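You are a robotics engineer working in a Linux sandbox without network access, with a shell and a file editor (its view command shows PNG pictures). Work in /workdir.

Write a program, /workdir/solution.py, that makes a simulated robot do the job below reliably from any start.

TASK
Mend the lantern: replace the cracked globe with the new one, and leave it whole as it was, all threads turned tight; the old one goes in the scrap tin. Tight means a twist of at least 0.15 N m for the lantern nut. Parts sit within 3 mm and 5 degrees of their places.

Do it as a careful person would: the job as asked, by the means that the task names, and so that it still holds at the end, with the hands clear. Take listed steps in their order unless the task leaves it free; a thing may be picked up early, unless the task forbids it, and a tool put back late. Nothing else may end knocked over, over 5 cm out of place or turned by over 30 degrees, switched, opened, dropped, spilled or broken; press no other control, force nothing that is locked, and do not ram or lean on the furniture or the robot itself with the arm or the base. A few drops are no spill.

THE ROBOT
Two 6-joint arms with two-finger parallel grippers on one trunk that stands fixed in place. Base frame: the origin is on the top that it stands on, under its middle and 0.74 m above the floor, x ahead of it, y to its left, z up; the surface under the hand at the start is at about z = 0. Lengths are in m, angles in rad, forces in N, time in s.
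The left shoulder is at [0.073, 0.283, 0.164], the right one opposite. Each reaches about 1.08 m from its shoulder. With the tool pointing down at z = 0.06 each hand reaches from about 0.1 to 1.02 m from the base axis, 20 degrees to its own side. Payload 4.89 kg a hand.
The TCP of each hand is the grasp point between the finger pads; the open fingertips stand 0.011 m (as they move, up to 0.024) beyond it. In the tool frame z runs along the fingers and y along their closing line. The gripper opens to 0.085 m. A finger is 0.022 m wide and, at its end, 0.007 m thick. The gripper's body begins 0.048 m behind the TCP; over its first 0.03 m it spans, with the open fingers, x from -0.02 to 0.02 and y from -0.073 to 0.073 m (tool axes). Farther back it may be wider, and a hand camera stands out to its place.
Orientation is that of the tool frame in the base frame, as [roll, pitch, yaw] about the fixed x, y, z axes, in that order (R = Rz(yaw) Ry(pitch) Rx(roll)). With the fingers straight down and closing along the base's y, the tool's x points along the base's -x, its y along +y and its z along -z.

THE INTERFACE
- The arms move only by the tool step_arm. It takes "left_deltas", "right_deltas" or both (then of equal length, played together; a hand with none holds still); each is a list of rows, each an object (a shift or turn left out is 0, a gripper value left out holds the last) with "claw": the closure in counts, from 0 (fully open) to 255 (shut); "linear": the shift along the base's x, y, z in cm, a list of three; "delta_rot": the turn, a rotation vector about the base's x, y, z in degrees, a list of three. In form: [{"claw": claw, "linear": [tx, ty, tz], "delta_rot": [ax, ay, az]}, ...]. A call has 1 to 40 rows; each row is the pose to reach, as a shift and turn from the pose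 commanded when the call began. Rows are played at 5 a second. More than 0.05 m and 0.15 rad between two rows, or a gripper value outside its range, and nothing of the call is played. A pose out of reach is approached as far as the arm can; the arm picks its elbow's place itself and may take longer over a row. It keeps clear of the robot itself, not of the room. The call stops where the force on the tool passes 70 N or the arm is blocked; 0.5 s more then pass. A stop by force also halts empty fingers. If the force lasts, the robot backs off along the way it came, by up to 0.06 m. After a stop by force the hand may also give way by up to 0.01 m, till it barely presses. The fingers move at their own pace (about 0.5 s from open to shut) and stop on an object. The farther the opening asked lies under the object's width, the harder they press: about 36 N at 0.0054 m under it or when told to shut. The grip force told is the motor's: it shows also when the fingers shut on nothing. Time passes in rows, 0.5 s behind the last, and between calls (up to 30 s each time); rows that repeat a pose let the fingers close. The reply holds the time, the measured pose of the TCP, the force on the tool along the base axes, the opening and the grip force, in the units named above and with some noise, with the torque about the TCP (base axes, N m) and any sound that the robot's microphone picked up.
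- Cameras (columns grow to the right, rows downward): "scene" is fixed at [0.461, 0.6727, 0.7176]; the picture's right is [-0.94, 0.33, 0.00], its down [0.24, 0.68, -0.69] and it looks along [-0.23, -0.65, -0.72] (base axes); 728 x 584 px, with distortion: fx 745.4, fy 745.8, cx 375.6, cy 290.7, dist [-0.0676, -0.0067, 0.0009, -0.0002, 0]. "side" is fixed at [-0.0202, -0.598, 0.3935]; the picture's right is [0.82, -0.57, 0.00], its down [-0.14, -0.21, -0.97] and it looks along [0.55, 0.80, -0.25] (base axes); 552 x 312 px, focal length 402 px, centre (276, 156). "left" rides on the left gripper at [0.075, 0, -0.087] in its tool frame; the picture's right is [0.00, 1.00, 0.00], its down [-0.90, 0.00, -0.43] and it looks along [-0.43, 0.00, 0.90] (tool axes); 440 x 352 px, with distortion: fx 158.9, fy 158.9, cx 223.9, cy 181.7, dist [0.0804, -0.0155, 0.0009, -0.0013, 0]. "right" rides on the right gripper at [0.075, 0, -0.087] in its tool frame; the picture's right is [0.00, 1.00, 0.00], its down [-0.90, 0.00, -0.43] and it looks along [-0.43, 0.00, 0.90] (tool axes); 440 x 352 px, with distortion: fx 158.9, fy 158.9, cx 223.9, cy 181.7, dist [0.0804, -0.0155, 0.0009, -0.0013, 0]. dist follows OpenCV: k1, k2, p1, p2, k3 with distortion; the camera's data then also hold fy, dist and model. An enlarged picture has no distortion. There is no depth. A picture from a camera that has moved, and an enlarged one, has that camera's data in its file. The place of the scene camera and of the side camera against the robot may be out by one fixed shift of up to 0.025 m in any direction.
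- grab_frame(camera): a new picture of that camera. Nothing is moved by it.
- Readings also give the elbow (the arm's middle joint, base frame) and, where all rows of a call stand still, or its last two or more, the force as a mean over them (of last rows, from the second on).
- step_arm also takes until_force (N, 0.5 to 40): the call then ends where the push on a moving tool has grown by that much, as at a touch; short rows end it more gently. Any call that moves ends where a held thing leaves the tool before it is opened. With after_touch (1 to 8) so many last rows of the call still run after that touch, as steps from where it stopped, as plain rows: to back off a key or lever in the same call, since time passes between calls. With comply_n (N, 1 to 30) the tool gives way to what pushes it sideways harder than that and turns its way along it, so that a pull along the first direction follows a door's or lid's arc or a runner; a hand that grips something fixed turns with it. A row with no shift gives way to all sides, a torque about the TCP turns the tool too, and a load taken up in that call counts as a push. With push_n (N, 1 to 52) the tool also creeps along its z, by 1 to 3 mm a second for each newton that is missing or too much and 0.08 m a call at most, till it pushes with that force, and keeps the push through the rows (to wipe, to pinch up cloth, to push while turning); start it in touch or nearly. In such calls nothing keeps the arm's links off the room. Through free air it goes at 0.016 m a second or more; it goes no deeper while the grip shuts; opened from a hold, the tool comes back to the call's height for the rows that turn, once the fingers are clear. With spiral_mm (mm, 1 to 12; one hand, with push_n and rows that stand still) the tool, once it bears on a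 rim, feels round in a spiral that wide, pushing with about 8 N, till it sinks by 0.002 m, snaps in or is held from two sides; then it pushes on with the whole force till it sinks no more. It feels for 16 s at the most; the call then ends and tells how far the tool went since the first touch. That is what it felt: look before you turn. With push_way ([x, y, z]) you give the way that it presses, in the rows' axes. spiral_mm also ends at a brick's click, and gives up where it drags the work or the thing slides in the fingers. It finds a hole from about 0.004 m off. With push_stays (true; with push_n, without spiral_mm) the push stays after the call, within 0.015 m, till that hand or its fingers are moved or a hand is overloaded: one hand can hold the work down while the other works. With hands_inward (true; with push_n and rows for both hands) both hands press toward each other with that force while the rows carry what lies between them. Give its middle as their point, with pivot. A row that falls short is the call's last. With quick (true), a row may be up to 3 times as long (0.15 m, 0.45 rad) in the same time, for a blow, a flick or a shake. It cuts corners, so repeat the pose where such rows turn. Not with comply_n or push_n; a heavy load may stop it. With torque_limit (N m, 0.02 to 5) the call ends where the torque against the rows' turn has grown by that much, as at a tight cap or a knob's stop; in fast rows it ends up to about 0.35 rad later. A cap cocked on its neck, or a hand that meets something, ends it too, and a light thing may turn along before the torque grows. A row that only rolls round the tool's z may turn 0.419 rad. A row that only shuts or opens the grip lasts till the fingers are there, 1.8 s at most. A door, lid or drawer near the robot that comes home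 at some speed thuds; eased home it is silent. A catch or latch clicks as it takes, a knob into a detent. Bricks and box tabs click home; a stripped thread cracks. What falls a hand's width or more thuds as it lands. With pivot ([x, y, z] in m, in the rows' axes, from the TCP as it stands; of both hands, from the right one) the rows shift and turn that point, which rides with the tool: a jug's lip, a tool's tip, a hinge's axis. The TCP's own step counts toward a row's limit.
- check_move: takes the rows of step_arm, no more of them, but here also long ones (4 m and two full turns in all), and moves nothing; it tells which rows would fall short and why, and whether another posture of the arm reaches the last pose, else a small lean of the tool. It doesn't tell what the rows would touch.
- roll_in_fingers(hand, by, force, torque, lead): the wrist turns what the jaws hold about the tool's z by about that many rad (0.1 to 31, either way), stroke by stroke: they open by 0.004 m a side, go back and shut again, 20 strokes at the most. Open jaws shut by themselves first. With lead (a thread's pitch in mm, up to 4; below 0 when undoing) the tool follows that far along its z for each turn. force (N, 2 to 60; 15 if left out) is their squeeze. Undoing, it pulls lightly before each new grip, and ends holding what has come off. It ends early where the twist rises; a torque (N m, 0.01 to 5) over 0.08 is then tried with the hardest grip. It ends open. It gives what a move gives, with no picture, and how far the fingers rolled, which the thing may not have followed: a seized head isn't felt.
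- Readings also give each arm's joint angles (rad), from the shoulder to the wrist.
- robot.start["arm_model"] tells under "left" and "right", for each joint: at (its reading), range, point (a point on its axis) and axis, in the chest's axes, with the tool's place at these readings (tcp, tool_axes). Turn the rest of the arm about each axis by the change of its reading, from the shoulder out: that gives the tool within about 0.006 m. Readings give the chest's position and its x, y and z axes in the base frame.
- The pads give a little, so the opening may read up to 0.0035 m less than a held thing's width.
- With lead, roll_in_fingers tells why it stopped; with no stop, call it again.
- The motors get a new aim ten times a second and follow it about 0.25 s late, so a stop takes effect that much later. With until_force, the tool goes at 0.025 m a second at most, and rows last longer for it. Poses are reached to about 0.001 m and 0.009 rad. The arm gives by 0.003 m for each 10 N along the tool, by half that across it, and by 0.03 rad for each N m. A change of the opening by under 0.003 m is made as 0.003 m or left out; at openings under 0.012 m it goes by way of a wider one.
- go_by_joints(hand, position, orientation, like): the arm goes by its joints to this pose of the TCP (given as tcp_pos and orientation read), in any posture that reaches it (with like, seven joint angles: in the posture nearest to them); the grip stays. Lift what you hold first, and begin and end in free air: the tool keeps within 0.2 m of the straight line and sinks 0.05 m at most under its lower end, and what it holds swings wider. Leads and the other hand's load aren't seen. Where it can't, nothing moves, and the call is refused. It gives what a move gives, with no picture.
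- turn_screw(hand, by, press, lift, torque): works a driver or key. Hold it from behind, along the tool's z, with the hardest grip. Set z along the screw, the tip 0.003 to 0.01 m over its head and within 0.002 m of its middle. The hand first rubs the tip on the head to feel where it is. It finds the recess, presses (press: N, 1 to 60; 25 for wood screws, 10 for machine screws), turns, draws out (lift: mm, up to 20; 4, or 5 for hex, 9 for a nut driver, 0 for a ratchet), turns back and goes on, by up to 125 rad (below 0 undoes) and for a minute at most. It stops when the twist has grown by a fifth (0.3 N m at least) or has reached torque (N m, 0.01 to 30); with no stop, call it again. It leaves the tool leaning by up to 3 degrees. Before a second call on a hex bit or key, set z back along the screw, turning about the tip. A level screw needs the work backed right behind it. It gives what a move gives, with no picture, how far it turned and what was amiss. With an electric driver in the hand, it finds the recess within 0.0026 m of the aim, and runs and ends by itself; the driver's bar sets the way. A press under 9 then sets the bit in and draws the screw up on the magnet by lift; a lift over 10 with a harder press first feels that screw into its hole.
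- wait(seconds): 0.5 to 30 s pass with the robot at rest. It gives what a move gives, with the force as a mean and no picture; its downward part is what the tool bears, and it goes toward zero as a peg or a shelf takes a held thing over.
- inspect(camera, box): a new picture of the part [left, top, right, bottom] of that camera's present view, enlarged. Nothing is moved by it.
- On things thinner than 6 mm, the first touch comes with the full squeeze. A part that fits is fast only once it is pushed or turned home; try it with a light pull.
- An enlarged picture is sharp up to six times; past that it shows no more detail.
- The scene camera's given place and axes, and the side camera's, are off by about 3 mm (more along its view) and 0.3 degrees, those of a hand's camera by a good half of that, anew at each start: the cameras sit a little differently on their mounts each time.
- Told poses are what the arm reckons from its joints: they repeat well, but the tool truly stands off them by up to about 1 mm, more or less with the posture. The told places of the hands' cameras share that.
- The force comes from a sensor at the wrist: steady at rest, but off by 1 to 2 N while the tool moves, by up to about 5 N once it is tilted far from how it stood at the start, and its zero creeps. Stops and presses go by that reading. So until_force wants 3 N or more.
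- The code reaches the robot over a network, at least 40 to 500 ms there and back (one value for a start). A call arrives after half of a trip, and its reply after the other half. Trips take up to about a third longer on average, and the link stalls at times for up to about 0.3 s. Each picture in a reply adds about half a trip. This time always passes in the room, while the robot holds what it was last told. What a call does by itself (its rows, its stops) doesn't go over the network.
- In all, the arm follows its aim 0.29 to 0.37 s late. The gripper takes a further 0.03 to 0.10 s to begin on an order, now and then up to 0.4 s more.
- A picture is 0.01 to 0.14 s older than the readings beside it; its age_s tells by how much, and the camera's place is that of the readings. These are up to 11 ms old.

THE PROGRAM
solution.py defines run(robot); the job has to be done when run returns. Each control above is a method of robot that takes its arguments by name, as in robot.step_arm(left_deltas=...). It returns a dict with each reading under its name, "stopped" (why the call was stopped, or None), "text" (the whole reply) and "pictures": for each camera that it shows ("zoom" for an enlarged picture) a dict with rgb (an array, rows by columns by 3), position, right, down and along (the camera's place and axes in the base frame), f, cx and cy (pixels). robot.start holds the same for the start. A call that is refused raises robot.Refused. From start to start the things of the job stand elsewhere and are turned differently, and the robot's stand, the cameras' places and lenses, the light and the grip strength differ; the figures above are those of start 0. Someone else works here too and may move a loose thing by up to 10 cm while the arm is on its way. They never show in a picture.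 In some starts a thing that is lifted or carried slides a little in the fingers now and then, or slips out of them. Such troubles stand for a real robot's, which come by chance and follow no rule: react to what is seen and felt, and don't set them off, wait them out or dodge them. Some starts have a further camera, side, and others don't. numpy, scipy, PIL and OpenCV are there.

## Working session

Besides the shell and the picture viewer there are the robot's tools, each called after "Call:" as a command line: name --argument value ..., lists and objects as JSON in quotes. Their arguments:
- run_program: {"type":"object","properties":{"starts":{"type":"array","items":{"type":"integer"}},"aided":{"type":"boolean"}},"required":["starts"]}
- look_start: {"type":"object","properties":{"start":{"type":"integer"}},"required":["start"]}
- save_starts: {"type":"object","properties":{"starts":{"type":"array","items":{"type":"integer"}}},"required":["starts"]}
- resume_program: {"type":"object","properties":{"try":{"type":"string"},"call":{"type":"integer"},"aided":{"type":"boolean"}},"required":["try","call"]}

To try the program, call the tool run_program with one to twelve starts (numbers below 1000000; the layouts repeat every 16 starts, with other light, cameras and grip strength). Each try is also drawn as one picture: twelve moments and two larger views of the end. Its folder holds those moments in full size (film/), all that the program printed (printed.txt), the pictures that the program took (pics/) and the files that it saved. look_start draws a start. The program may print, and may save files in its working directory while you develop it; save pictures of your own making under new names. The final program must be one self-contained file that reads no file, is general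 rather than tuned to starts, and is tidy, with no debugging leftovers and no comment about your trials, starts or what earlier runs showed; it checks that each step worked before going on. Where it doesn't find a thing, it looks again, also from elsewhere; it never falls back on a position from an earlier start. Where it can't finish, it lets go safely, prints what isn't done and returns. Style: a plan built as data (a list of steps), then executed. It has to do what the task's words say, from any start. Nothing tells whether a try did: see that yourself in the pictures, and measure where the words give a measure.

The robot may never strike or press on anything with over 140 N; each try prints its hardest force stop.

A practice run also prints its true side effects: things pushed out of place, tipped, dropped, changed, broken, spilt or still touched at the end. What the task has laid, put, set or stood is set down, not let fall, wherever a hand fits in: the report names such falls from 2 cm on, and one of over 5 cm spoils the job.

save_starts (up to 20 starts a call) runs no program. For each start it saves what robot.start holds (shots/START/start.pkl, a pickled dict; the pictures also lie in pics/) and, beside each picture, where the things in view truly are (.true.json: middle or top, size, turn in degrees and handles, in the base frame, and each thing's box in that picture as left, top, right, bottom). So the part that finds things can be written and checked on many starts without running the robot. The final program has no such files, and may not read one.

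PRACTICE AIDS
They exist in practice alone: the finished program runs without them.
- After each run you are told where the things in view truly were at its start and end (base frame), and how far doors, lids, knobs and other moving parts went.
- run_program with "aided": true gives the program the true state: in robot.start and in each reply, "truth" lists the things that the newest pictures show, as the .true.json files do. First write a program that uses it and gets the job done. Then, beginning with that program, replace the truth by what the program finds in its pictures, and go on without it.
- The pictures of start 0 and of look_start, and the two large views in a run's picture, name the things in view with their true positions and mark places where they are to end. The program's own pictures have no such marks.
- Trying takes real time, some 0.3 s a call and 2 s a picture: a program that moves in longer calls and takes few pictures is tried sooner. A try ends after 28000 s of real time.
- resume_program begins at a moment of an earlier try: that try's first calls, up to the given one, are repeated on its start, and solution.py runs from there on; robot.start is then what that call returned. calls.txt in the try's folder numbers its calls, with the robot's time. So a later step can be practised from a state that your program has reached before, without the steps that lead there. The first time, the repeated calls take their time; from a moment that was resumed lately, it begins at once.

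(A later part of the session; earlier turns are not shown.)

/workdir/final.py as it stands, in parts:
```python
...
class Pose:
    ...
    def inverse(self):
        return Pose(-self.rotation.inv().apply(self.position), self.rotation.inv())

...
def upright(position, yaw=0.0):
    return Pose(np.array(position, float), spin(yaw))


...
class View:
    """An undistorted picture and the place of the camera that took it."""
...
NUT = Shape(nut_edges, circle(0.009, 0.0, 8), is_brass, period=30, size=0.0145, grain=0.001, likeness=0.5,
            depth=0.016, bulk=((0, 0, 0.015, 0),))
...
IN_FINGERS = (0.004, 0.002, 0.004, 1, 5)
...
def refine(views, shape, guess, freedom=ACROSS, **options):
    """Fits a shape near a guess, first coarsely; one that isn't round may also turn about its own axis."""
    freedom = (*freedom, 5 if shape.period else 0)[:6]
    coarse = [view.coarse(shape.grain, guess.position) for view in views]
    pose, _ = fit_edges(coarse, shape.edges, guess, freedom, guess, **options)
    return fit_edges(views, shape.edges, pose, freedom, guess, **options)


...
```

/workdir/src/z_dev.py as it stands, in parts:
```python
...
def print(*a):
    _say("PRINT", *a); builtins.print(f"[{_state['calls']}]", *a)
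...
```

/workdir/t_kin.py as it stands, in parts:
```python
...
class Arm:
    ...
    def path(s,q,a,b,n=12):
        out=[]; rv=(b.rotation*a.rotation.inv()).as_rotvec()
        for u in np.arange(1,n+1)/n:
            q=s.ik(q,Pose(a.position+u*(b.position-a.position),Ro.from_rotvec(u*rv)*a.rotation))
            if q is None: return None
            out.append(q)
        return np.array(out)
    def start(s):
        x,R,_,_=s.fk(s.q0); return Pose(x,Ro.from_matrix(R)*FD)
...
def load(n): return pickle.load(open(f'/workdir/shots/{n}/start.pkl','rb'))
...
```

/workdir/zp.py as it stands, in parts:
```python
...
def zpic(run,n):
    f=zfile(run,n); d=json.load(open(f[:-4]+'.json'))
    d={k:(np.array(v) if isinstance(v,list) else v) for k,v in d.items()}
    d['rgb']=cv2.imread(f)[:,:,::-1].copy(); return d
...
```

```bash
cd /workdir; cat src/b_vision.py src/c_shapes.py
```

```text
# ---------------------------------------------------------------- geometry

UP = np.array([0.0, 0.0, 1.0])


def spin(yaw):
    """The turn by yaw degrees about the vertical."""
    return Rotation.from_euler("z", yaw, degrees=True)


def heading(vector):
    return float(np.degrees(np.arctan2(vector[1], vector[0])))


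def wrap(angle, period=360.0):
    return (angle + period / 2) % period - period / 2


def at_height(point, z):
    return np.array([point[0], point[1], z])


def flat_distance(a, b):
    return float(np.hypot(a[0] - b[0], a[1] - b[1]))


@dataclass
class Pose:
    """A frame: where its origin is and how it is turned."""
    position: np.ndarray
    rotation: Rotation

    def apply(self, points):
        return np.asarray(points) @ self.rotation.as_matrix().T + self.position

    def __mul__(self, other):
        return Pose(self.apply(other.position), self.rotation * other.rotation)

    def inverse(self):
        return Pose(-self.rotation.inv().apply(self.position), self.rotation.inv())

    def raised(self, height):
        return Pose(self.position + height * UP, self.rotation)

    def at(self, height):
        return Pose(at_height(self.position, height), self.rotation)

    @property
    def yaw(self):
        return heading(self.rotation.apply([1.0, 0.0, 0.0]))

    @property
    def tilt(self):
        return float(np.degrees(np.arccos(np.clip(self.rotation.apply(UP)[2], -1, 1))))


def upright(position, yaw=0.0):
    return Pose(np.array(position, float), spin(yaw))


def circle(radius, z, count, x=0.0, first=0.0, last=360.0):
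    """Points along a level circle or arc, as rows of point and tangent."""
    angle = np.radians(first + (last - first) * (np.arange(count) + 0.5) / count)
    cos, sin = np.cos(angle), np.sin(angle)
    return np.column_stack([x + radius * cos, radius * sin, np.full(count, z), -sin, cos, np.zeros(count)])


def line(start, end, count):
    """Points along a straight edge, as rows of point and tangent."""
    start, end = np.array(start, float), np.array(end, float)
    along = (np.arange(count)[:, None] + 0.5) / count
    tangent = (end - start) / np.linalg.norm(end - start)
    return np.hstack([start + along * (end - start), np.tile(tangent, (count, 1))])


def flanks(radius, low, high, eye, count):
    """The two edges that an upright cylinder shows to the eye."""
    aside = np.degrees(np.arccos(radius / max(np.hypot(*eye[:2]), radius)))
    feet = circle(radius, 0.0, 2, 0.0, heading(eye) - 2 * aside, heading(eye) + 2 * aside)[:, :3]
    return np.vstack([line(foot + low * UP, foot + high * UP, count) for foot in feet])


def unhidden(edges, drums, eye):
    """Those edges that none of the drums, upright cylinders as (radius, low, high), hides from the eye."""
    points, rays, skin = edges[:, :3], eye - edges[:, :3], 0.0002
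    nearest = -(points * rays)[:, :2].sum(1) / (rays * rays)[:, :2].sum(1)
    seen = np.ones(len(edges), bool)
    for radius, low, high in drums:
        enters, leaves = np.sort(([low + skin, high - skin] - points[:, 2:]) / rays[:, 2:]).T
        deepest = points + np.clip(nearest, np.maximum(enters, 0), leaves)[:, None] * rays
        seen &= (leaves <= 0) | (np.hypot(*deepest[:, :2].T) > radius - skin)
    return edges[seen]


def drum_edges(drums, eye, spacing):
    """The rims and flanks of drums, whether hidden or not."""
    return np.vstack([edge for radius, low, high in drums for edge in (
        *(circle(radius, z, round(2 * np.pi * radius / spacing)) for z in (low, high)),
        flanks(radius, low, high, eye, round((high - low) / spacing)))])


def moved(edges, pose):
    return np.hstack([pose.apply(edges[:, :3]), pose.rotation.apply(edges[:, 3:])])


def in_batches(positions):
    return np.array_split(positions, len(positions) // 2000 + 1)


# ---------------------------------------------------------------- seeing

class View:
    """An undistorted picture and the place of the camera that took it."""

    def __init__(self, picture, mount_error):
        self.picture = picture
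        self.f, self.centre = picture["f"], np.array([picture["cx"], picture["cy"]])
        self.colour = cv2.GaussianBlur(picture["rgb"].astype(np.float32), (0, 0), 0.9)
        gx = cv2.Sobel(self.colour, -1, 1, 0, scale=0.125)
        gy = cv2.Sobel(self.colour, -1, 0, 1, scale=0.125)
        xx, xy, yy = (gx * gx).sum(2), (gx * gy).sum(2), (gy * gy).sum(2)
        self.direction = np.dstack([xx - yy, 2 * xy]) / (xx + yy + FAINT_EDGE ** 2)[..., None]
        self.remount(mount_error)

    def remount(self, mount_error):
        """Corrects the told place of the camera by a shift and a turn in the camera's own axes."""
        told = np.column_stack([self.picture[axis] for axis in ("right", "down", "along")])
        self.mount_error = mount_error
        self.position = self.picture["position"] + told @ mount_error[:3]
        self.axes = told @ Rotation.from_rotvec(mount_error[3:]).as_matrix()

    def coarse(self, grain, point):
        """The same view with pixels that are as large as grain at a point."""
        factor = grain / self.pixel_size(point)
        if factor <= 1.2:
            return self
        rgb = cv2.resize(self.picture["rgb"], None, fx=1 / factor, fy=1 / factor, interpolation=cv2.INTER_AREA)
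        cx, cy = (self.centre + 0.5) / factor - 0.5
        return View({**self.picture, "rgb": rgb, "f": self.f / factor, "cx": cx, "cy": cy}, self.mount_error)

    def project(self, points):
        local = (points - self.position) @ self.axes
        return self.centre + self.f * local[..., :2] / np.maximum(local[..., 2:], 1e-3)

    def ray(self, pixels):
        flat = (np.asarray(pixels, float) - self.centre) / self.f
        return np.concatenate([flat, np.ones_like(flat[..., :1])], -1) @ self.axes.T

    def on_level(self, pixels, z):
        ray = self.ray(pixels)
        return self.position + ray * (z - self.position[2]) / np.minimum(ray[..., 2:], -1e-3)

    def pixel_size(self, point):
        return float((point - self.position) @ self.axes[:, 2] / self.f)

    def shows(self, pixels):
        height, width = self.colour.shape[:2]
        return (pixels[..., 0] > 1) & (pixels[..., 0] < width - 2) & (pixels[..., 1] > 1) & (pixels[..., 1] < height - 2)

    @staticmethod
    def sample(image, pixels, border=cv2.BORDER_CONSTANT):
        return cv2.remap(image, np.clip(pixels, -9, 9999).astype(np.float32), None, cv2.INTER_LINEAR, borderMode=border)

    def tinted(self, patch, tint, positions):
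        """The share of the patch's points that show the tint, for each position."""
        return np.concatenate([tint(*np.moveaxis(self.sample(self.colour, self.project(batch[:, None] + patch)), -1, 0))
                               for batch in in_batches(positions)]).mean(1)

    def outline(self, points, tangents):
        """The pixels of edge points, and the picture's unit vectors across the edge there."""
        pixels = self.project(points)
        along = self.project(points + 1e-4 * tangents) - pixels
        along /= np.linalg.norm(along, axis=-1, keepdims=True) + 1e-9
        return pixels, np.stack([along[..., 1], -along[..., 0]], -1)

    def parallel(self, pixels, across):
        """1 where the picture has a clear edge square to across, -1 where it has one along it, 0 where it has none."""
        seen, x, y = self.sample(self.direction, pixels), across[..., 0], across[..., 1]
        return seen[..., 0] * (x * x - y * y) + seen[..., 1] * 2 * x * y

    def agreement(self, edges, rotation, positions):
        """How well the picture's edges run along the given ones, from -1 to 1, for each position."""
        points, tangents = rotation.apply(edges[:, :3]), rotation.apply(edges[:, 3:])
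        return np.concatenate([self.parallel(*self.outline(batch[:, None] + points, tangents)).mean(1)
                               for batch in in_batches(positions)])

    def edge_offsets(self, pixels, across, reach):
        """For each pixel, how far across the nearest clear edge lies, and how much to trust it."""
        steps = np.arange(-reach - 1, reach + 1.01, 0.5)
        profile = self.sample(self.colour, pixels[:, None] + steps[:, None] * across[:, None], cv2.BORDER_REPLICATE)
        slope, steps = np.linalg.norm(profile[:, 2:] - profile[:, :-2], axis=2), steps[1:-1]
        before, here, after = slope[:, :-2], slope[:, 1:-1], slope[:, 2:]
        merit = np.sqrt(here) * np.exp(-0.5 * (steps[1:-1] / reach) ** 2) * (here >= before) * (here > after)
        row, peak = np.arange(len(pixels)), merit.argmax(1)
        before, here, after = before[row, peak], here[row, peak], after[row, peak]
        offsets = steps[1:-1][peak] + 0.25 * (after - before) / np.maximum(2 * here - before - after, 1e-6)
        found = (merit[row, peak] > 0) & self.shows(pixels)
        return np.where(found, offsets, 0.0), found * here ** 2 / (here ** 2 + FAINT_EDGE ** 2)


def fit_edges(views, edges_for, guess, freedom, prior, axes=Rotation.identity()):
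    """Moves a shape from a guess till its edges lie on those of the views; returns its pose and the share that fits.

    freedom holds how far it may be from the prior pose: three shifts (m) and three turns (degrees) in the axes.
    """
    scale = np.array(freedom, float) * [1, 1, 1, np.pi / 180, np.pi / 180, np.pi / 180] + 1e-9
    slack = max(0.6, 0.0002 / views[0].pixel_size(guess.position))

    def posed(change):
        turn = Rotation.from_rotvec(axes.apply(change[3:] * scale[3:]))
        return Pose(prior.position + axes.apply(change[:3] * scale[:3]), turn * prior.rotation)

    def compare(view, change, reach):
        pose = posed(change)
        edges = edges_for(pose.inverse().apply(view.position))
        pixels, across = view.outline(*np.hsplit(moved(edges, pose), 2))
        offsets, trust = view.edge_offsets(pixels, across, reach + round(slack - 0.6))
        nudged = np.array([view.project(posed(change + 0.01 * unit).apply(edges[:, :3])) for unit in np.eye(6)])
        parallel = view.parallel(pixels[None] + offsets[:, None] * across, across)[0]
        return offsets, trust, ((nudged - pixels) * across).sum(2).T / 0.01, parallel

    away = np.concatenate([axes.inv().apply(guess.position - prior.position),
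                           axes.inv().apply((guess.rotation * prior.rotation.inv()).as_rotvec())])
    change = np.where(np.array(freedom) > 0, away / scale, 0.0)
    for reach in (4.0, 3.0, 3.0, 2.0, 2.0, 2.0, 2.0):
        offsets, trust, slopes, parallel = map(np.concatenate, zip(*(compare(view, change, reach) for view in views)))
        step = np.zeros(6)
        for _ in range(4):
            weight = trust / (1 + ((offsets - slopes @ step) / (slack * reach / 2)) ** 2) ** 2 / slack ** 2
            step = np.linalg.solve(slopes.T @ (weight[:, None] * slopes) + np.eye(6),
                                   slopes.T @ (weight * offsets) - change)
        change = change + step
    close = np.exp(-0.5 * ((offsets - slopes @ step) / (1.5 * slack)) ** 2)
    return posed(change), float((close * np.maximum(parallel, 0) * (trust > 0)).mean())


def level_grid(centre, radius, step):
    ticks = np.arange(-radius, radius + step / 2, step)
    x, y = np.meshgrid(ticks, ticks)
    inside = np.hypot(x, y) <= radius + step / 2
    return centre + np.column_stack([x[inside], y[inside], np.zeros(inside.sum())])


def best_apart(positions, scores, count, apart):
    """Indices of the highest scores whose positions lie apart from each other."""
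    scores, chosen = scores.copy(), []
    while len(chosen) < count and scores.max(initial=0) > 0:
        chosen.append(int(scores.argmax()))
        scores[np.linalg.norm(positions - positions[chosen[-1]], axis=1) < apart] = 0
    return chosen


# ---------------------------------------------------------------- the parts

def is_yellow(red, green, blue):
    return (blue < 0.75 * green) & (green > 0.6 * red) & (red > 0.85 * green) & (red > 120)


def is_brass(red, green, blue):
    return is_yellow(red, green, blue) | (np.minimum(red, green) > GLARE)


def is_red(red, green, blue):
    return (red > 1.35 * green) & (red - green > 2.5 * (green - blue))


def is_pale(red, green, blue):
    return (np.minimum(red, blue) > 0.72 * green) & (green > 0.8 * np.maximum(red, blue)) & (green > 100)


def is_anything(red, green, blue):
    return red + green + blue > 0


def nut_edges(eye):
    corners = circle(0.01455, 0.0, 12)[:, :3]
    return np.vstack([line(corners[k - 1], corners[k], 5) for k in range(12)] + [circle(0.0033, 0.0, 20)])


def plate_edges():
    bend = np.degrees(np.arccos((0.033 - 0.012) / ROD_SPAN))
    normal = spin(bend).apply([1.0, 0.0, 0.0])
    sides = [line(0.033 * normal * mirror, ([ROD_SPAN, 0, 0] + 0.012 * normal) * mirror, 10)
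             for mirror in ([1, 1, 1], [1, -1, 1])]
    half = np.vstack(sides + [circle(0.012, 0.0, 10, ROD_SPAN, -bend, bend), circle(0.0036, 0.0, 12, ROD_SPAN)])
    return np.vstack([half, moved(half, upright([0, 0, 0], 180))])


def hood_edges(eye):
    return np.vstack([plate_edges(), circle(0.019, 0.0425, 40)])


def globe_edges(eye):
    return np.vstack([circle(0.0267, 0.0, 48), circle(0.02365, 0.0, 48)])


def rod_edges(eye):
    away = heading(-eye)
    return np.vstack([circle(0.0021, 0.0, 16), circle(0.003, -0.0014, 8, 0.0, away - 70, away + 70),
                      flanks(0.003, -0.011, -0.002, eye, 8)])


def tin_edges(eye):
    side = np.vstack([edge for bend in (0.012, 0.009) for edge in (
        line([0.057 + bend, -0.057, 0], [0.057 + bend, 0.057, 0], 10),
        moved(circle(bend, 0.0, 6, 0.0, 0, 90), upright([0.057, 0.057, 0])))])
    return np.vstack([moved(side, upright([0, 0, 0], yaw)) for yaw in (0, 90, 180, 270)])


def tank_edges(eye):
    rods = [circle(0.0055, 0.1436, 14, x) for x in (-ROD_SPAN, ROD_SPAN)]
    return np.vstack(rods + [circle(0.032, 0.062, 36), circle(0.0298, 0.062, 36), circle(0.009, 0.076, 20)])


def fallen_nut_edges(eye):
    drums = ((0.0142, -0.0055, 0.0055), (0.007, -0.0105, -0.0055), (0.0033, -0.0105, 0.0055))
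    return unhidden(drum_edges(drums, eye, 0.0015), drums, eye)


def fallen_globe_edges(eye):
    drums = ((0.0267, -0.045, 0.045), (0.02365, -0.045, 0.045))
    return unhidden(drum_edges(drums, eye, 0.003), drums, eye)


def fallen_hood_edges(eye):
    chimney, plate = ((0.017, -0.018, 0.0125), (0.019, 0.0125, 0.0165)), (0.033, -0.03, -0.026)
    faces = [moved(plate_edges(), upright(z * UP)) for z in plate[1:]]
    return unhidden(np.vstack([drum_edges(chimney, eye, 0.003), *faces]), (*chimney, plate), eye)


@dataclass(frozen=True)
class Shape:
    """How a thing looks from above and what room it takes, in its own frame."""
    edges: Callable      # its edges as seen from a point
    patch: np.ndarray    # points on it ...
    tint: Callable       # ... and the test for their colour
    period: float        # the turn after which it looks the same, 0 if it is round
    size: float          # half its width
    grain: float         # the pixel size that is enough to find it
    likeness: float      # the least share of its edges that has to fit
    depth: float = 0.0   # from its origin down to its foot
    bulk: tuple = ()     # upright cylinders that enclose it: x, y, radius, top


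@dataclass(frozen=True)
class FallenShape(Shape):
    """How a part looks from any side. The origin is at its middle."""
    middle: float = 0.0  # where that is on the axis of the part's own frame
    lies: tuple = ()     # for each way in which it may come to rest, the rotations that are worth trying


def lie(tilt, step=360, rolls=(0,)):
    return [Rotation.from_euler("ZXZ", [yaw, tilt, roll], degrees=True) for yaw in range(0, 360, step) for roll in rolls]


NUT = Shape(nut_edges, circle(0.009, 0.0, 8), is_brass, period=30, size=0.0145, grain=0.001, likeness=0.5,
            depth=0.016, bulk=((0, 0, 0.015, 0),))
HOOD = Shape(hood_edges, circle(0.012, 0.045, 8), is_red, period=180, size=0.06, grain=0.0012, likeness=0.4,
             depth=0.004, bulk=((0, 0, 0.02, 0.049), (0, 0, 0.033, 0), (-0.04, 0, 0.02, 0), (0.04, 0, 0.02, 0)))
GLOBE = Shape(globe_edges, circle(0.025, 0.0, 8), is_anything, period=0, size=0.027, grain=0.0008, likeness=0.52,
              depth=0.09, bulk=((0, 0, 0.027, 0),))
TIN = Shape(tin_edges, circle(0.055, -0.021, 12), is_pale, period=90, size=0.07, grain=0.0015, likeness=0.35,
            depth=0.025, bulk=((0, 0, 0.07, 0), *((x, y, 0.035, 0) for x in (-0.04, 0.04) for y in (-0.04, 0.04))))
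TANK = Shape(tank_edges, circle(0.045, 0.052, 12), is_red, period=180, size=0.066, grain=0.0012, likeness=0.4,
             depth=-BOARD_TOP, bulk=((0, 0, 0.066, 0.062), *((x, 0, 0.006, ROD_TIP) for x in (-ROD_SPAN, ROD_SPAN))))
ROD = Shape(rod_edges, circle(0.0, 0.0, 1), is_anything, period=0, size=0.003, grain=0.0002, likeness=0.45)
FALLEN_NUT = FallenShape(fallen_nut_edges, circle(0.005, 0.0, 8), is_yellow, period=0, size=0.0145, grain=0.0012,
                         likeness=0.42, depth=0.01, middle=-0.0055, lies=(lie(0), lie(90, 15), lie(180)))
FALLEN_HOOD = FallenShape(fallen_hood_edges, circle(0.01, 0.0, 8), is_red, period=180, size=0.06, grain=0.003,
                          likeness=0.3, depth=0.026, middle=0.026,
                          lies=(lie(0, 10)[:18], lie(22, 10, (0, 90)), lie(107, 10, (-22, 0, 22))))
FALLEN_GLOBE = FallenShape(fallen_globe_edges, circle(0.0, 0.0, 1), is_anything, period=0, size=0.05, grain=0.0025,
                           likeness=0.33, depth=0.036, middle=-0.045, lies=(lie(0), lie(20, 24), lie(90, 8)[:23]))

NEARBY = 0.012
ACROSS = (0.003, 0.003, 0, 0, 0)
ANY_HEIGHT = (0.003, 0.003, 0.004, 0, 0)
IN_FINGERS = (0.004, 0.002, 0.004, 1, 5)
ANY_WAY = (0.005, 0.005, 0.01, 8, 8, 8)
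CHANCE_LIKENESS = 0.25
UPSIDE_DOWN = Pose(np.zeros(3), Rotation.from_euler("x", 180, degrees=True))


def refine(views, shape, guess, freedom=ACROSS, **options):
    """Fits a shape near a guess, first coarsely; one that isn't round may also turn about its own axis."""
    freedom = (*freedom, 5 if shape.period else 0)[:6]
    coarse = [view.coarse(shape.grain, guess.position) for view in views]
    pose, _ = fit_edges(coarse, shape.edges, guess, freedom, guess, **options)
    return fit_edges(views, shape.edges, pose, freedom, guess, **options)


def spread(shape, turn):
    """The turns about its own axis, up to turn either way, that are worth trying for a shape."""
    step = np.degrees(1.8 * shape.grain / shape.size)
    each_way = round(min(turn, shape.period / 2) / step)
    return [spin(k * step) for k in range(-each_way, each_way + 1)]


def matches(views, shape, positions, rotations, freedom=ACROSS, apart=0.0, count=5, **options):
    """Fits a shape at the likeliest of the positions and rotations; returns (pose, likeness), the best first."""
    if not len(positions):
        return []
    middle, scores = positions.mean(0), np.zeros((len(rotations), len(positions)))
    for view in views:
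        coarse = view.coarse(shape.grain, middle)
        for score, rotation in zip(scores, rotations):
            score += coarse.agreement(shape.edges(rotation.inv().apply(view.position - middle))[::2], rotation, positions)
    found = [refine(views, shape, Pose(positions[best], rotations[scores[:, best].argmax()]), freedom, **options)
             for best in best_apart(positions, scores.max(0), count, max(apart, 3.5 * shape.grain))]
    return sorted(found, key=lambda sighting: -sighting[1])


def possible_places(view, shape, centre, radius, allowed=None):
    """The positions in view, level with a centre and within radius of it. A wide search goes by colour first."""
    coarse = view.coarse(shape.grain, centre)
    positions = level_grid(centre, radius, 1.2 * coarse.pixel_size(centre))
    tests = [lambda points: coarse.shows(coarse.project(points))]
    if allowed:
        tests.append(allowed)
    if radius > NEARBY:
        tests.append(lambda points: coarse.tinted(shape.patch[:, :3], shape.tint, points) > 0.55)
    for test in tests:
        positions = positions[test(positions)] if len(positions) else positions
    return positions


def sightings(view, shape, guess, radius, turn=180.0, allowed=None):
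    """Where an upright shape may be, level with a guess and within radius and turn of it."""
    rotations = [about * guess.rotation for about in spread(shape, turn)]
    return matches([view], shape, possible_places(view, shape, guess.position, radius, allowed), rotations)


def evidence(views, shape, sighting):
    """How many more of a shape's edge points fit than would by chance."""
    pose, likeness = sighting
    count = sum(len(shape.edges(pose.inverse().apply(view.position))) for view in views)
    return count * (likeness - CHANCE_LIKENESS)


def how_it_lies(views, shape, point):
    """The pose and likeness of a fallen shape near a point, from views from several sides."""
    weigh, step = partial(evidence, views, shape), 1.5 * shape.grain
    positions = np.vstack([level_grid(point + z * UP, 6 * step, step) for z in np.arange(-0.022, 0.022, step)])
    found = [sighting for rotations in shape.lies for sighting in matches(views, shape, positions, rotations, ANY_WAY)]
    best = max(found, key=weigh, default=(upright(point), 0.0))
    if shape is FALLEN_NUT:
        best = max(best, refine(views, shape, best[0] * UPSIDE_DOWN, ANY_WAY), key=weigh)
    return best


class Board:
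    """The rectangle of the work board, found as the colour that lies round the lantern."""

    def __init__(self, views, lantern):
        ring = at_height(lantern, BOARD_TOP) + circle(0.08, 0.0, 60)[:, :3]
        wood = np.median(views[0].sample(views[0].colour, views[0].project(ring)[None])[0], axis=0)
        points = []
        for view in views:
            hue = view.colour / (view.colour.sum(2, keepdims=True) + 1)
            alike = (np.abs(hue - wood / wood.sum()).sum(2) < 0.07) & (view.colour.sum(2) > 0.5 * wood.sum())
            alike = cv2.morphologyEx(alike.astype(np.uint8), cv2.MORPH_OPEN, np.ones((5, 5), np.uint8))
            _, labels, stats, _ = cv2.connectedComponentsWithStats(alike)
            large = np.flatnonzero(stats[:, cv2.CC_STAT_AREA] > 0.02 * alike.size)
            points.append(view.on_level(np.argwhere(np.isin(labels, large) & (alike > 0))[:, ::-1], BOARD_TOP))
        points = np.vstack(points)[:, :2]
        if not len(points):
            raise Setback("the work board isn't in sight")
        middle, sides, yaw = cv2.minAreaRect(points.astype(np.float32))
        self.pose = upright(at_height(middle, BOARD_TOP), wrap(yaw, 90))
        self.half = np.array(sides if abs(wrap(yaw, 180)) < 45 else sides[::-1]) / 2

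    def inside_by(self, points):
        return (self.half - np.abs(self.pose.inverse().apply(points)[..., :2])).min(-1)

    def behind_by(self, points):
        """How far points lie behind the far edge, where the leaflet stands."""
        return self.pose.inverse().apply(points)[..., 0] - self.half[0]
```

```bash
cd /workdir; ls runs | tail -15; cat lg.sh zp.py; d=$(ls -d runs/022*1 | head -1); echo $d; ls $d | head -30
```

```text
020_start103
020_start104
020_start105
021_start0
021_start1
021_start2
021_start3
021_start5
021_start6
022_start1
022_start10
022_start12
022_start2
022_start7
022_start9
#!/bin/sh
# lg.sh RUN FROMCALL TOCALL
awk -v a=$2 -v b=$3 '{c=substr($0,2,4)+0} c>=a && c<=b' /workdir/runs/$1/log.txt | grep -v "check every\|TRUE \(lantern work\)" | sed "s/stopped in row/STOP/; s/(left hand): the force on the tool changed by as much as was asked; the c//; s/{'until_force': 4.0}/uf/; s/  */ /g" | cut -c1-190
import glob,sys,json,cv2,numpy as np
def zfile(run,n): return sorted(glob.glob(f'/workdir/runs/{run}/pics/*_zoom.png'))[n-1]
def zpic(run,n):
    f=zfile(run,n); d=json.load(open(f[:-4]+'.json'))
    d={k:(np.array(v) if isinstance(v,list) else v) for k,v in d.items()}
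    d['rgb']=cv2.imread(f)[:,:,::-1].copy(); return d
if __name__=='__main__':
    from mont import mont
    cols=int(sys.argv[1]); w=int(sys.argv[2]); run=sys.argv[3]
    ims=[]
    for n in sys.argv[4:]:
        im=cv2.imread(zfile(run,int(n))); cv2.putText(im,n,(4,18),0,0.6,(0,255,255),1); ims.append(im)
    mont(ims,'/workdir/pics/m.png',cols,w,int(w*0.8))
runs/022_start1
calls.txt
film
film.png
log.txt
pics
printed.txt
solution.py
state_00.pkl
state_01.pkl
state_02.pkl
state_03.pkl
state_04.pkl
state_99.pkl
```

```bash
cd /workdir; ./lg.sh 022_start1 140 200
```

```text
[ 140 387.1] picture 46 [184, 71, 265, 136]
[ 141 389.4] arm 7 [0.2124, 0.0207, 0.3198] yaw -109.7 F [0.2, -0.7, 0.1] Mz -0.01 w 0.0339 g 0.0 
[ 142 389.4] picture 47 [307, 69, 387, 133]
[ 143 392.7] arm 12 [0.5134, -0.0888, 0.3199] yaw -109.7 F [-0.3, -0.7, -0.1] Mz 0.0 w 0.0339 g 0.1 
[ 144 392.7] picture 48 [62, 68, 142, 132]
[ 144 392.7] how_it_lies [0.3893 0.0364 0.1634] -> ([0.3884 0.0332 0.142 ] y-0.6 t10.1) q 0.19 cpu 30
[ 144 392.7] examine second nut [0.3893 0.0364 0.1634] -> False 
[ 145 399.6] arm 17 [0.389, 0.0369, 0.3799] yaw 0.1 F [-0.1, -0.8, -0.3] Mz 0.0 w 0.0339 g 0.1 
[ 146 399.6] picture 49 [100, 38, 348, 237]
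[ 146 399.6] suspects second nut . -> [[0.356, 0.01, 0.049], [0.376, 0.075, 0.147], [0.399, 0.083, 0.016], [0.354, 0.019, 0.155]] 
[ 147 403.6] arm 9 [0.4049, -0.0461, 0.3201] yaw -49.0 F [0.1, 0.3, 0.0] Mz -0.01 w 0.0339 g 0.1 
[ 148 403.6] picture 50 [186, 74, 261, 134]
[ 149 405.9] arm 7 [0.2834, -0.1507, 0.3195] yaw -48.9 F [0.6, -0.1, 0.3] Mz 0.0 w 0.0339 g 0.1 
[ 150 405.9] picture 51 [268, 73, 343, 133]
[ 151 409.2] arm 12 [0.5255, 0.0588, 0.3198] yaw -49.0 F [-0.5, -0.4, 0.2] Mz -0.01 w 0.0339 g 0.0 
[ 152 409.2] picture 52 [104, 72, 179, 132]
[ 152 409.2] how_it_lies [0.3559 0.0105 0.0494] -> ([0.3526 0.0126 0.0621] y-128.3 t94.5) q 0.19 cpu 35
[ 152 409.2] examine second nut [0.3559 0.0105 0.0494] -> False 
[ 153 414.6] arm 8 [0.3728, 0.0004, 0.3201] yaw -92.6 F [0.3, -0.4, 0.0] Mz 0.0 w 0.0339 g 0.1 
[ 154 414.6] picture 53 [186, 73, 261, 134]
[ 155 416.9] arm 7 [0.213, 0.0066, 0.3198] yaw -92.5 F [-0.1, -0.6, 0.1] Mz 0.0 w 0.0339 g 0.0 
[ 156 416.9] picture 54 [301, 70, 376, 130]
[ 157 420.2] arm 12 [0.5329, -0.0064, 0.3202] yaw -92.1 F [0.1, -0.3, -0.2] Mz 0.0 w 0.0339 g 0.1 
[ 158 420.2] picture 55 [71, 70, 147, 130]
[ 158 420.2] how_it_lies [0.3761 0.0749 0.1475] -> ([0.3875 0.076 0.1673] y1.2 t2.7) q 0.13 cpu 37
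[ 158 420.2] examine second nut [0.3761 0.0749 0.1475] -> False 
[ 159 425.1] arm 7 [0.3777, 0.0112, 0.3201] yaw -106.0 F [0.6, -0.5, -0.1] Mz -0.02 w 0.0339 g 0.1 
[ 160 425.1] picture 56 [186, 74, 261, 134]
[ 161 427.4] arm 7 [0.2242, 0.0544, 0.32] yaw -105.9 F [0.2, -0.6, -0.3] Mz -0.01 w 0.0339 g 0.0 
[ 162 427.4] picture 57 [261, 73, 336, 133]
[ 163 430.7] arm 12 [0.5316, -0.0326, 0.3195] yaw -105.9 F [0.3, -0.1, 0.4] Mz -0.01 w 0.0339 g 0.2 
[ 164 430.7] picture 58 [112, 73, 187, 133]
[ 164 430.7] how_it_lies [0.3988 0.0826 0.0162] -> ([0.3951 0.0855 0.0253] y98.1 t90.7) q 0.65 cpu 40
[ 164 430.7] examine second nut [0.3988 0.0826 0.0162] -> True 
[ 164 430.7] locate second nut -> None 
[ 165 430.7] roomiest second nut [..] -> ([0.4044 0.0889 0.0426] y4.3 t30.0) 
[ 166 435.1] arm 2 [0.5315, -0.0326, 0.3196] yaw -105.9 F [0.1, -0.3, 0.0] Mz -0.01 w 0.0381 g 0.0 
[ 167 439.4] arm 18 [0.42, 0.0952, 0.2553] yaw 4.5 tilt 30 F [-0.4, -0.6, -0.4] Mz -0.02 w 0.0381 g 0.0 
[ 168 447.8] arm 38 uf [0.4207, 0.0952, 0.0726] yaw 4.4 tilt 30 F [-0.6, -0.9, -0.1] Mz -0.02 w 0.0381 g 0.0 
[ 169 450.2] arm 8 uf [0.4036, 0.0893, 0.0424] yaw 4.4 tilt 30 F [-0.5, -0.5, 0.2] Mz 0.0 w 0.0381 g 0.1 
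[ 169 450.2] TRUE globe [0.402, 0.183, 0.059] yaw -8.0 tilt 4 [0.011, 0.106]
[ 170 451.5] arm 2 [0.4039, 0.0894, 0.0429] yaw 4.4 tilt 30 F [-0.2, -0.8, 0.1] Mz -0.04 w 0.0267 g 18.6 
[ 170 451.5] TRUE globe [0.402, 0.183, 0.058] yaw -8.0 tilt 3 [0.011, 0.106]
[ 170 451.5] TRUE lantern nut [0.397, 0.086, 0.026] yaw 98.0 tilt 90 [0.008, 0.044]
[ 171 454.1] arm 9 uf [0.404, 0.0892, 0.057] yaw 4.4 F [0.3, -0.1, -1.3] Mz -0.02 w 0.0267 g 18.9 
[ 171 454.1] TRUE globe [0.403, 0.18, 0.057] yaw -11.0 tilt 0 [0.012, 0.102]
[ 171 454.1] TRUE lantern nut [0.406, 0.089, 0.039] yaw 44.0 tilt 119 [0.019, 0.059]
[ 172 457.9] arm 15 [0.404, 0.0898, 0.2553] yaw 4.4 F [-0.1, -0.6, -0.7] Mz -0.01 w 0.0267 g 19.1 
[ 172 457.9] TRUE lantern hood [0.308, -0.032, 0.154] yaw -31.0 tilt 25 [0.101, 0.206]
[ 172 457.9] TRUE lantern nut [0.406, 0.09, 0.237] yaw 44.0 tilt 119 [0.217, 0.257]
[ 172 457.9] TRUE cracked globe [0.373, -0.009, 0.097] yaw -109.0 tilt 0 [0.052, 0.142]
[ 172 457.9] gather second nut -> None 
[ 172 457.9] regain second nut -> None 
[ 173 457.9] picture 59 [178, 172, 269, 244]
[ 173 457.9] check_grip -> None ([-0.0016 0.0001 -0.0263] y93.7 t122.4)
[ 174 462.4] arm 17 [0.3997, 0.2008, 0.4201] yaw 115.0 F [0.0, -0.4, -1.2] Mz -0.02 w 0.0267 g 18.5 
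[ 174 462.4] TRUE lantern nut [0.399, 0.202, 0.402] yaw 154.0 tilt 120 [0.382, 0.422]
[ 175 464.9] arm 9 [0.3852, 0.0319, 0.4317] yaw 114.5 tilt 49 F [-0.4, -1.2, 0.0] Mz 0.14 w 0.0267 g 18.8 
[ 175 464.9] TRUE lantern nut [0.39, 0.021, 0.418] yaw -115.0 tilt 70 [0.398, 0.438]
[ 176 464.9] picture 60 [180, 173, 268, 244]
[ 176 464.9] check_grip -> None ([-0.0016 0.0001 -0.0263] y93.7 t122.4)
[ 177 466.8] RARM 2 [0.5004, -0.4503, 0.38] yaw 0.0 F [-0.8, 0.6, -0.3] Mz 0.0 w 0.0381 g 0.0 
[ 178 469.7] RARM 11 [0.3998, -0.2001, 0.4198] yaw 24.7 F [-0.1, -0.3, -0.2] Mz 0.01 w 0.0381 g 0.0 
[ 179 472.9] RARM 12 [0.4321, -0.0703, 0.4429] yaw 24.8 tilt 73 F [0.9, 1.8, -0.2] Mz 0.33 w 0.0381 g 0.1 
[ 180 477.3] RARM 18 uf [0.3998, -0.0004, 0.4194] yaw 24.9 tilt 74 F [1.0, 1.8, 0.0] Mz 0.33 w 0.0381 g 0.2 
[ 181 478.6] RARM 2 [0.3999, -0.0002, 0.422] yaw 24.8 tilt 74 F [0.6, 0.9, 8.7] Mz 0.39 w 0.0267 g 18.8 
[ 181 478.6] TRUE lantern nut [0.391, 0.02, 0.416] yaw -116.0 tilt 71 [0.395, 0.436]
[ 182 480.8] arm 2 [0.3856, 0.0312, 0.429] yaw 114.6 tilt 49 F [-1.0, -2.0, 0.2] Mz 0.22 w 0.0393 g 0.1 
[ 182 480.8] TRUE lantern nut [0.39, 0.02, 0.413] yaw -116.0 tilt 71 [0.393, 0.434]
[ 183 483.4] arm 9 [0.3592, 0.0861, 0.4847] yaw 114.7 tilt 49 F [-0.9, -1.7, 1.1] Mz 0.21 w 0.0393 g 0.0 
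[ 184 485.9] arm 9 [0.3996, 0.2009, 0.42] yaw 114.7 F [-0.7, -1.1, 0.4] Mz 0.0 w 0.0393 g 0.0 
[ 185 490.3] arm 18 [0.4992, 0.4504, 0.3804] yaw 0.1 F [-0.4, -0.8, 0.3] Mz -0.01 w 0.0393 g 0.0 
[ 186 493.1] RARM 10 [0.4319, -0.0703, 0.4421] yaw 24.9 tilt 73 F [0.8, 2.1, -0.9] Mz 0.35 w 0.0267 g 19.2 
[ 186 493.1] TRUE lantern nut [0.423, -0.05, 0.436] yaw -116.0 tilt 71 [0.415, 0.456]
[ 187 496.2] RARM 12 [0.4002, -0.1999, 0.4201] yaw 24.9 F [-0.1, 0.0, -1.1] Mz 0.0 w 0.0267 g 18.9 
[ 187 496.2] TRUE lantern nut [0.4, -0.2, 0.397] yaw -87.0 tilt 3 [0.388, 0.406]
[ 187 496.2] hand_over -> None 
[ 188 496.2] parking_pose second nut -> ([0.4062 0.2993 0.0428] y30.0 t0.3) 
[ 189 500.9] RARM 19 [0.4058, 0.2995, 0.2548] yaw 29.8 F [-0.5, -0.5, -1.2] Mz 0.01 w 0.0267 g 19.0 
[ 189 500.9] TRUE lantern nut [0.406, 0.3, 0.232] yaw -82.0 tilt 2 [0.223, 0.24]
[ 190 500.9] picture 61 [91, 44, 354, 254]
[ 190 500.9] spot new globe . -> True ([0.402 0.1802 0.102 ] y-0.0 t0.0) [0.7, 0.7, 0.4]
[ 191 500.9] picture 62 [173, 173, 267, 249]
[ 191 500.9] PRINT Trying to unscrew the second nut: the second nut doesn't lie in the fingers as it should.
[ 192 502.6] RARM 1 [0.4059, 0.2993, 0.2549] yaw 29.8 F [-0.4, -0.8, -1.3] Mz 0.0 w 0.0267 g 18.9 
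[ 193 504.0] arm 2 [0.4992, 0.4503, 0.3804] yaw 0.2 F [-0.3, -0.9, 0.2] Mz -0.01 w 0.0513 g 0.1 
[ 194 504.0] parking_pose second nut -> ([0.4474 0.2995 0.0428] y0.0 t0.3) 
[ 195 506.1] RARM 6 [0.4476, 0.2992, 0.2554] yaw -0.0 F [-0.9, 0.0, -1.2] Mz -0.02 w 0.0267 g 19.0 
[ 195 506.1] TRUE lantern nut [0.447, 0.299, 0.232] yaw -112.0 tilt 2 [0.223, 0.241]
[ 196 506.1] picture 63 [92, 44, 354, 254]
[ 196 506.1] spot new globe . -> True ([0.4031 0.1817 0.102 ] y-0.0 t0.0) [0.7, 0.39, 0.39]
[ 197 506.1] picture 64 [173, 173, 267, 249]
[ 197 506.1] PRINT Trying to unscrew the second nut: the second nut doesn't lie in the fingers as it should.
[ 198 507.7] RARM 1 [0.4476, 0.2993, 0.2554] yaw 0.1 F [-0.7, -0.1, -1.1] Mz -0.01 w 0.0267 g 19.1 
[ 198 507.7] TRUE lantern nut [0.447, 0.3, 0.232] yaw -112.0 tilt 2 [0.223, 0.241]
[ 199 509.1] arm 2 [0.4992, 0.4504, 0.3804] yaw 0.2 F [-0.3, -0.6, 0.3] Mz -0.01 w 0.0633 g 0.0 
[ 200 509.1] parking_pose second nut -> ([0.2462 0.0793 0.0428] y30.0 t0.3) 
```

```bash
cd /workdir; python3 zp.py 3 500 022_start1 59 60 62 64 66 68
```

```text
(no output)
```

View /workdir/pics/m.png

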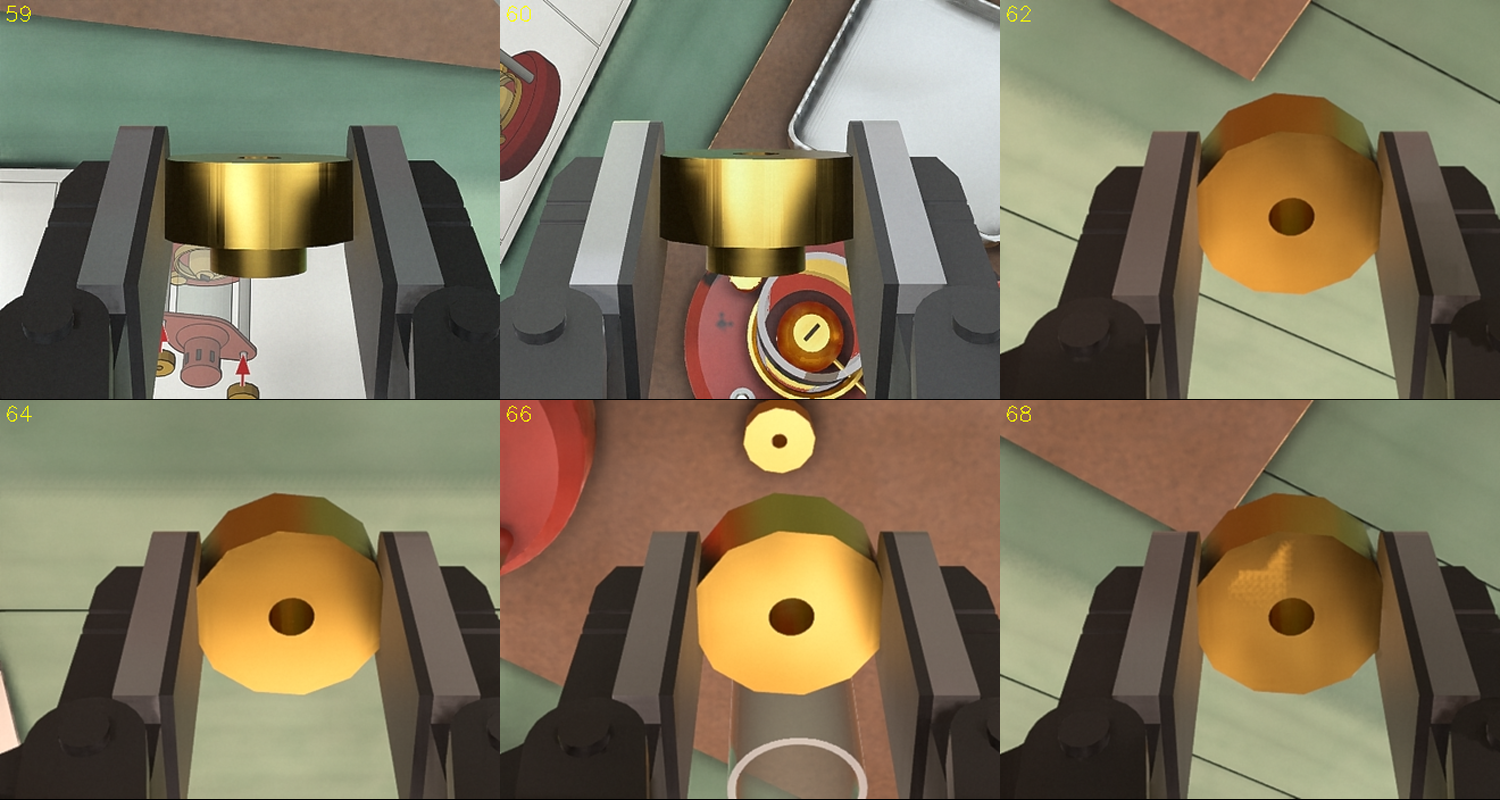

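```bash
cd /workdir; cat t_grip.py | head -40; grep -n "TRUE lantern nut\|RARM" runs/022_start1/log.txt | sed -n 1,5p; python3 - <<'E'
import sys; sys.path.insert(0,'.')
from final import *
from zp import zpic
import pickle
np.set_printoptions(precision=4,suppress=True)
pic=zpic('022_start1',62)
v=View(pic,np.zeros(6))
hand=upright([0.4058,0.2995,0.2548],29.8)
for z in np.arange(-0.02,-0.01,0.002):
    for yaw in (0,10,20):
        e=hand*upright([0,0,z],yaw)
        p,q=refine([v],NUT,e,IN_FINGERS,axes=hand.rotation)
        i=hand.inverse()*p
        print(round(z,3),yaw,i.position,round(i.yaw,1),round(i.tilt,1),round(q,2))
E
```

```text
from t_log import *
exec(open('/workdir/src/e_job.py').read())
class H: pass
def replay(run):
    S=state(run); inh=None; name=None
    for l,n,T in events(run):
        m=re.search(r'close_on (.*?) -> None \(\[(.*?)\] y(\S+) t',l)
        if m: name=m[1]; inh=upright(nums(m[2]),float(m[3]))
        if 'check_grip' in l and inh:
            v,hp=view_of(run,n,S)
            j=Job.__new__(Job); j.hand=H(); j.hand.pose=hp; j.hand.look=lambda *a:v; j.hand.holds=lambda w:True
            sh=NUT if 'nut' in name else HOOD if 'hood' in name else GLOBE
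            j.held=Thing(name,sh,IN_HAND,NUT_GRIP); j.in_hand=inh; t=time.time()
            try: j.check_grip()
            except Setback as e: print(run,n,name,e); continue
            d=(j.in_hand.position-inh.position)*1000; inh=j.in_hand
            print(run,n,name,np.round(inh.position*1000,1),'y%.1f t%.1f'%(inh.yaw,inh.tilt),'%.2fs'%(time.time()-t),'SLID' if np.linalg.norm(d)>1 else '', '| old',l.split('->')[1].strip())
for r in sys.argv[1:]: replay(r)
6:[   1    1.6]       TRUE lantern nut [0.389, 0.037, 0.155] yaw -110.0 tilt 0 [0.147, 0.163]
7:[   1    1.6]       TRUE lantern nut [0.357, -0.054, 0.155] yaw -110.0 tilt 0 [0.147, 0.163]
10:[   2    3.1]    RARM 4  [0.4989, -0.2567, 0.3797] yaw 0.0  F [-0.2, 0.1, 0.0] Mz -0.02 w 0.0852 g 0.0  
11:[   3    5.5]    RARM 8  [0.5001, -0.4508, 0.3798] yaw 0.0  F [-0.4, 0.7, 0.0] Mz 0.01 w 0.0852 g 0.0  
75:[  41   80.4]       TRUE lantern nut [0.357, -0.054, 0.156] yaw 177.0 tilt 0 [0.148, 0.164]
-0.02 0 [-0.0037  0.0026 -0.0162] -5.2 2.6 0.37
-0.02 10 [-0.0035  0.0009 -0.0161] 11.7 4.3 0.17
-0.02 20 [-0.0061  0.0012 -0.0127] 19.0 2.5 0.23
-0.018 0 [-0.0029  0.0007 -0.0164] -5.4 0.9 0.18
-0.018 10 [-0.0023  0.0005 -0.0174] 16.6 1.8 0.17
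-0.018 20 [-0.0046  0.0009 -0.0148] 20.2 4.0 0.21
-0.016 0 [ 0.0015 -0.0005 -0.0165] -0.6 0.4 0.17
-0.016 10 [ 0.0025 -0.0004 -0.0161] 18.3 1.5 0.19
-0.016 20 [ 0.0016 -0.0003 -0.0149] 19.5 1.1 0.2
-0.014 0 [-0.0004  0.0031 -0.012 ] -6.6 2.0 0.79
-0.014 10 [-0.0004  0.0031 -0.012 ] 22.2 1.9 0.78
-0.014 20 [-0.0005  0.0031 -0.0119] 22.8 1.9 0.79
-0.012 0 [-0.0004  0.0031 -0.012 ] -6.6 2.0 0.79
-0.012 10 [-0.0005  0.0031 -0.012 ] 19.1 1.5 0.74
-0.012 20 [-0.0005  0.0031 -0.0119] 22.9 1.9 0.8
```

```bash
cd /workdir; grep -n "roomiest\|PRINT\|DROP" runs/022_start12/log.txt | cut -c1-200 | head -50; python3 - <<'E'
import pickle,glob,numpy as np
np.set_printoptions(precision=4,suppress=True)
s=pickle.load(open(sorted(glob.glob('shots/0/start.pkl'))[0],'rb'))
m=s['arm_model']['left']
for k,v in m.items(): print(k,np.array(v))
E
```

```text
141:[  66  188.2] DROPS AT {np.int64(0), np.int64(2)}
148:[  69  193.8] DROP first nut 0.054242011260353204 1.0836890051430716
153:[  73  200.4] PRINT Trying to unscrew the first nut: (test) the thing left the tool.
187:[  98  243.3]   roomiest first nut [..] -> ([0.5243 0.1278 0.0316] y10.5 t30.0) 
193:[ 101  259.4] PRINT Trying to unscrew the first nut: the fingers met something on their way to the first nut.
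210:[ 114  279.0]   roomiest first nut [..] -> ([0.524  0.1278 0.0314] y9.4 t30.0) 
214:[ 117  295.3] PRINT Trying to unscrew the first nut: the fingers met something on their way to the first nut.
231:[ 130  315.2]   roomiest first nut [..] -> ([0.5243 0.1274 0.0309] y9.4 t30.0) 
235:[ 133  331.4] PRINT Trying to unscrew the first nut: the fingers met something on their way to the first nut.
252:[ 146  350.9]   roomiest first nut [..] -> ([0.5243 0.1278 0.0317] y-170.7 t30.0) 
256:[ 149  370.4] PRINT Trying to unscrew the first nut: the fingers met something on their way to the first nut.
273:[ 162  392.8]   roomiest first nut [..] -> ([0.5243 0.1278 0.0315] y9.5 t30.0) 
278:[ 165  408.8] PRINT Trying to unscrew the first nut: the fingers met something on their way to the first nut.
295:[ 178  428.5]   roomiest first nut [..] -> ([0.5248 0.1281 0.0325] y-170.8 t30.0) 
301:[ 181  447.8] PRINT Trying to unscrew the first nut: the fingers met something on their way to the first nut.
318:[ 194  470.2]   roomiest first nut [..] -> ([0.5246 0.128  0.0324] y9.2 t30.0) 
323:[ 197  486.5] PRINT Trying to unscrew the first nut: the fingers met something on their way to the first nut.
340:[ 210  506.3]   roomiest first nut [..] -> ([0.5244 0.1279 0.0309] y-170.7 t30.0) 
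346:[ 213  526.0] PRINT Trying to unscrew the first nut: the fingers met something on their way to the first nut.
364:[ 226  548.4]   roomiest first nut [..] -> ([0.5293 0.1371 0.0329] y12.6 t30.0) 
577:[ 332  838.0] DROP hood 0.0990559839913653 4.076232212283168
583:[ 336  844.8] PRINT Trying to put the hood aside: (test) the thing left the tool.
616:[ 360  914.9]   roomiest hood [..] -> ([0.5011 0.343  0.0458] y13.2 t1.0) 
710:[ 412 1045.2]   roomiest cracked globe [..] -> ([ 0.3734 -0.0311  0.0992] y-45.0 t0.4) 
744:[ 431 1083.1]   roomiest new globe [..] -> ([0.3699 0.3391 0.095 ] y-45.0 t0.0) 
790:[ 458 1129.5]   roomiest hood [..] -> ([0.4393 0.2784 0.0635] y-16.2 t0.0) 
838:[ 485 1171.3]   roomiest first nut [..] -> ([0.4387 0.0981 0.0425] y-94.4 t0.0) 
959:[ 543 1321.3]   roomiest second nut [..] -> ([0.4392 0.4378 0.0425] y-30.4 t0.0) 
1141:[ 636 1518.4] PRINT The first nut took a twist of 0.24 N m.
1172:[ 653 1539.2] PRINT The second nut took a twist of 0.36 N m.
1190:[ 663 1558.9] PRINT The lantern is mended.
at [-0.0967 -0.096   0.0002  1.5703  1.4725  1.5717 -0.0962]
range [[-2.9671  2.9671]
 [-1.6581  1.9548]
 [ 0.      0.    ]
 [ 0.0349  2.8623]
 [-1.1519  4.7648]
 [-2.9671  2.9671]
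 [-3.0543  3.0543]]
point [[0.06   0.42   0.    ]
 [0.0733 0.2826 0.    ]
 [0.0733 0.2826 0.    ]
 [0.0202 0.4091 0.4231]
 [0.4085 0.4468 0.4609]
 [0.4208 0.3203 0.4609]
 [0.5201 0.3301 0.3607]]
axis [[ 0.      0.     -1.    ]
 [-0.0965  0.9953  0.    ]
 [ 0.      0.      0.    ]
 [-0.0965  0.9953  0.    ]
 [ 0.0965 -0.9953  0.    ]
 [ 0.9953  0.0965 -0.0018]
 [ 0.0019 -0.0007  1.    ]]
slides [False False False False False False False]
tcp [0.5198 0.3302 0.2186]
tool_axes [[-1.     -0.0004  0.0019]
 [-0.0004  1.      0.0007]
 [-0.0019  0.0007 -1.    ]]
```

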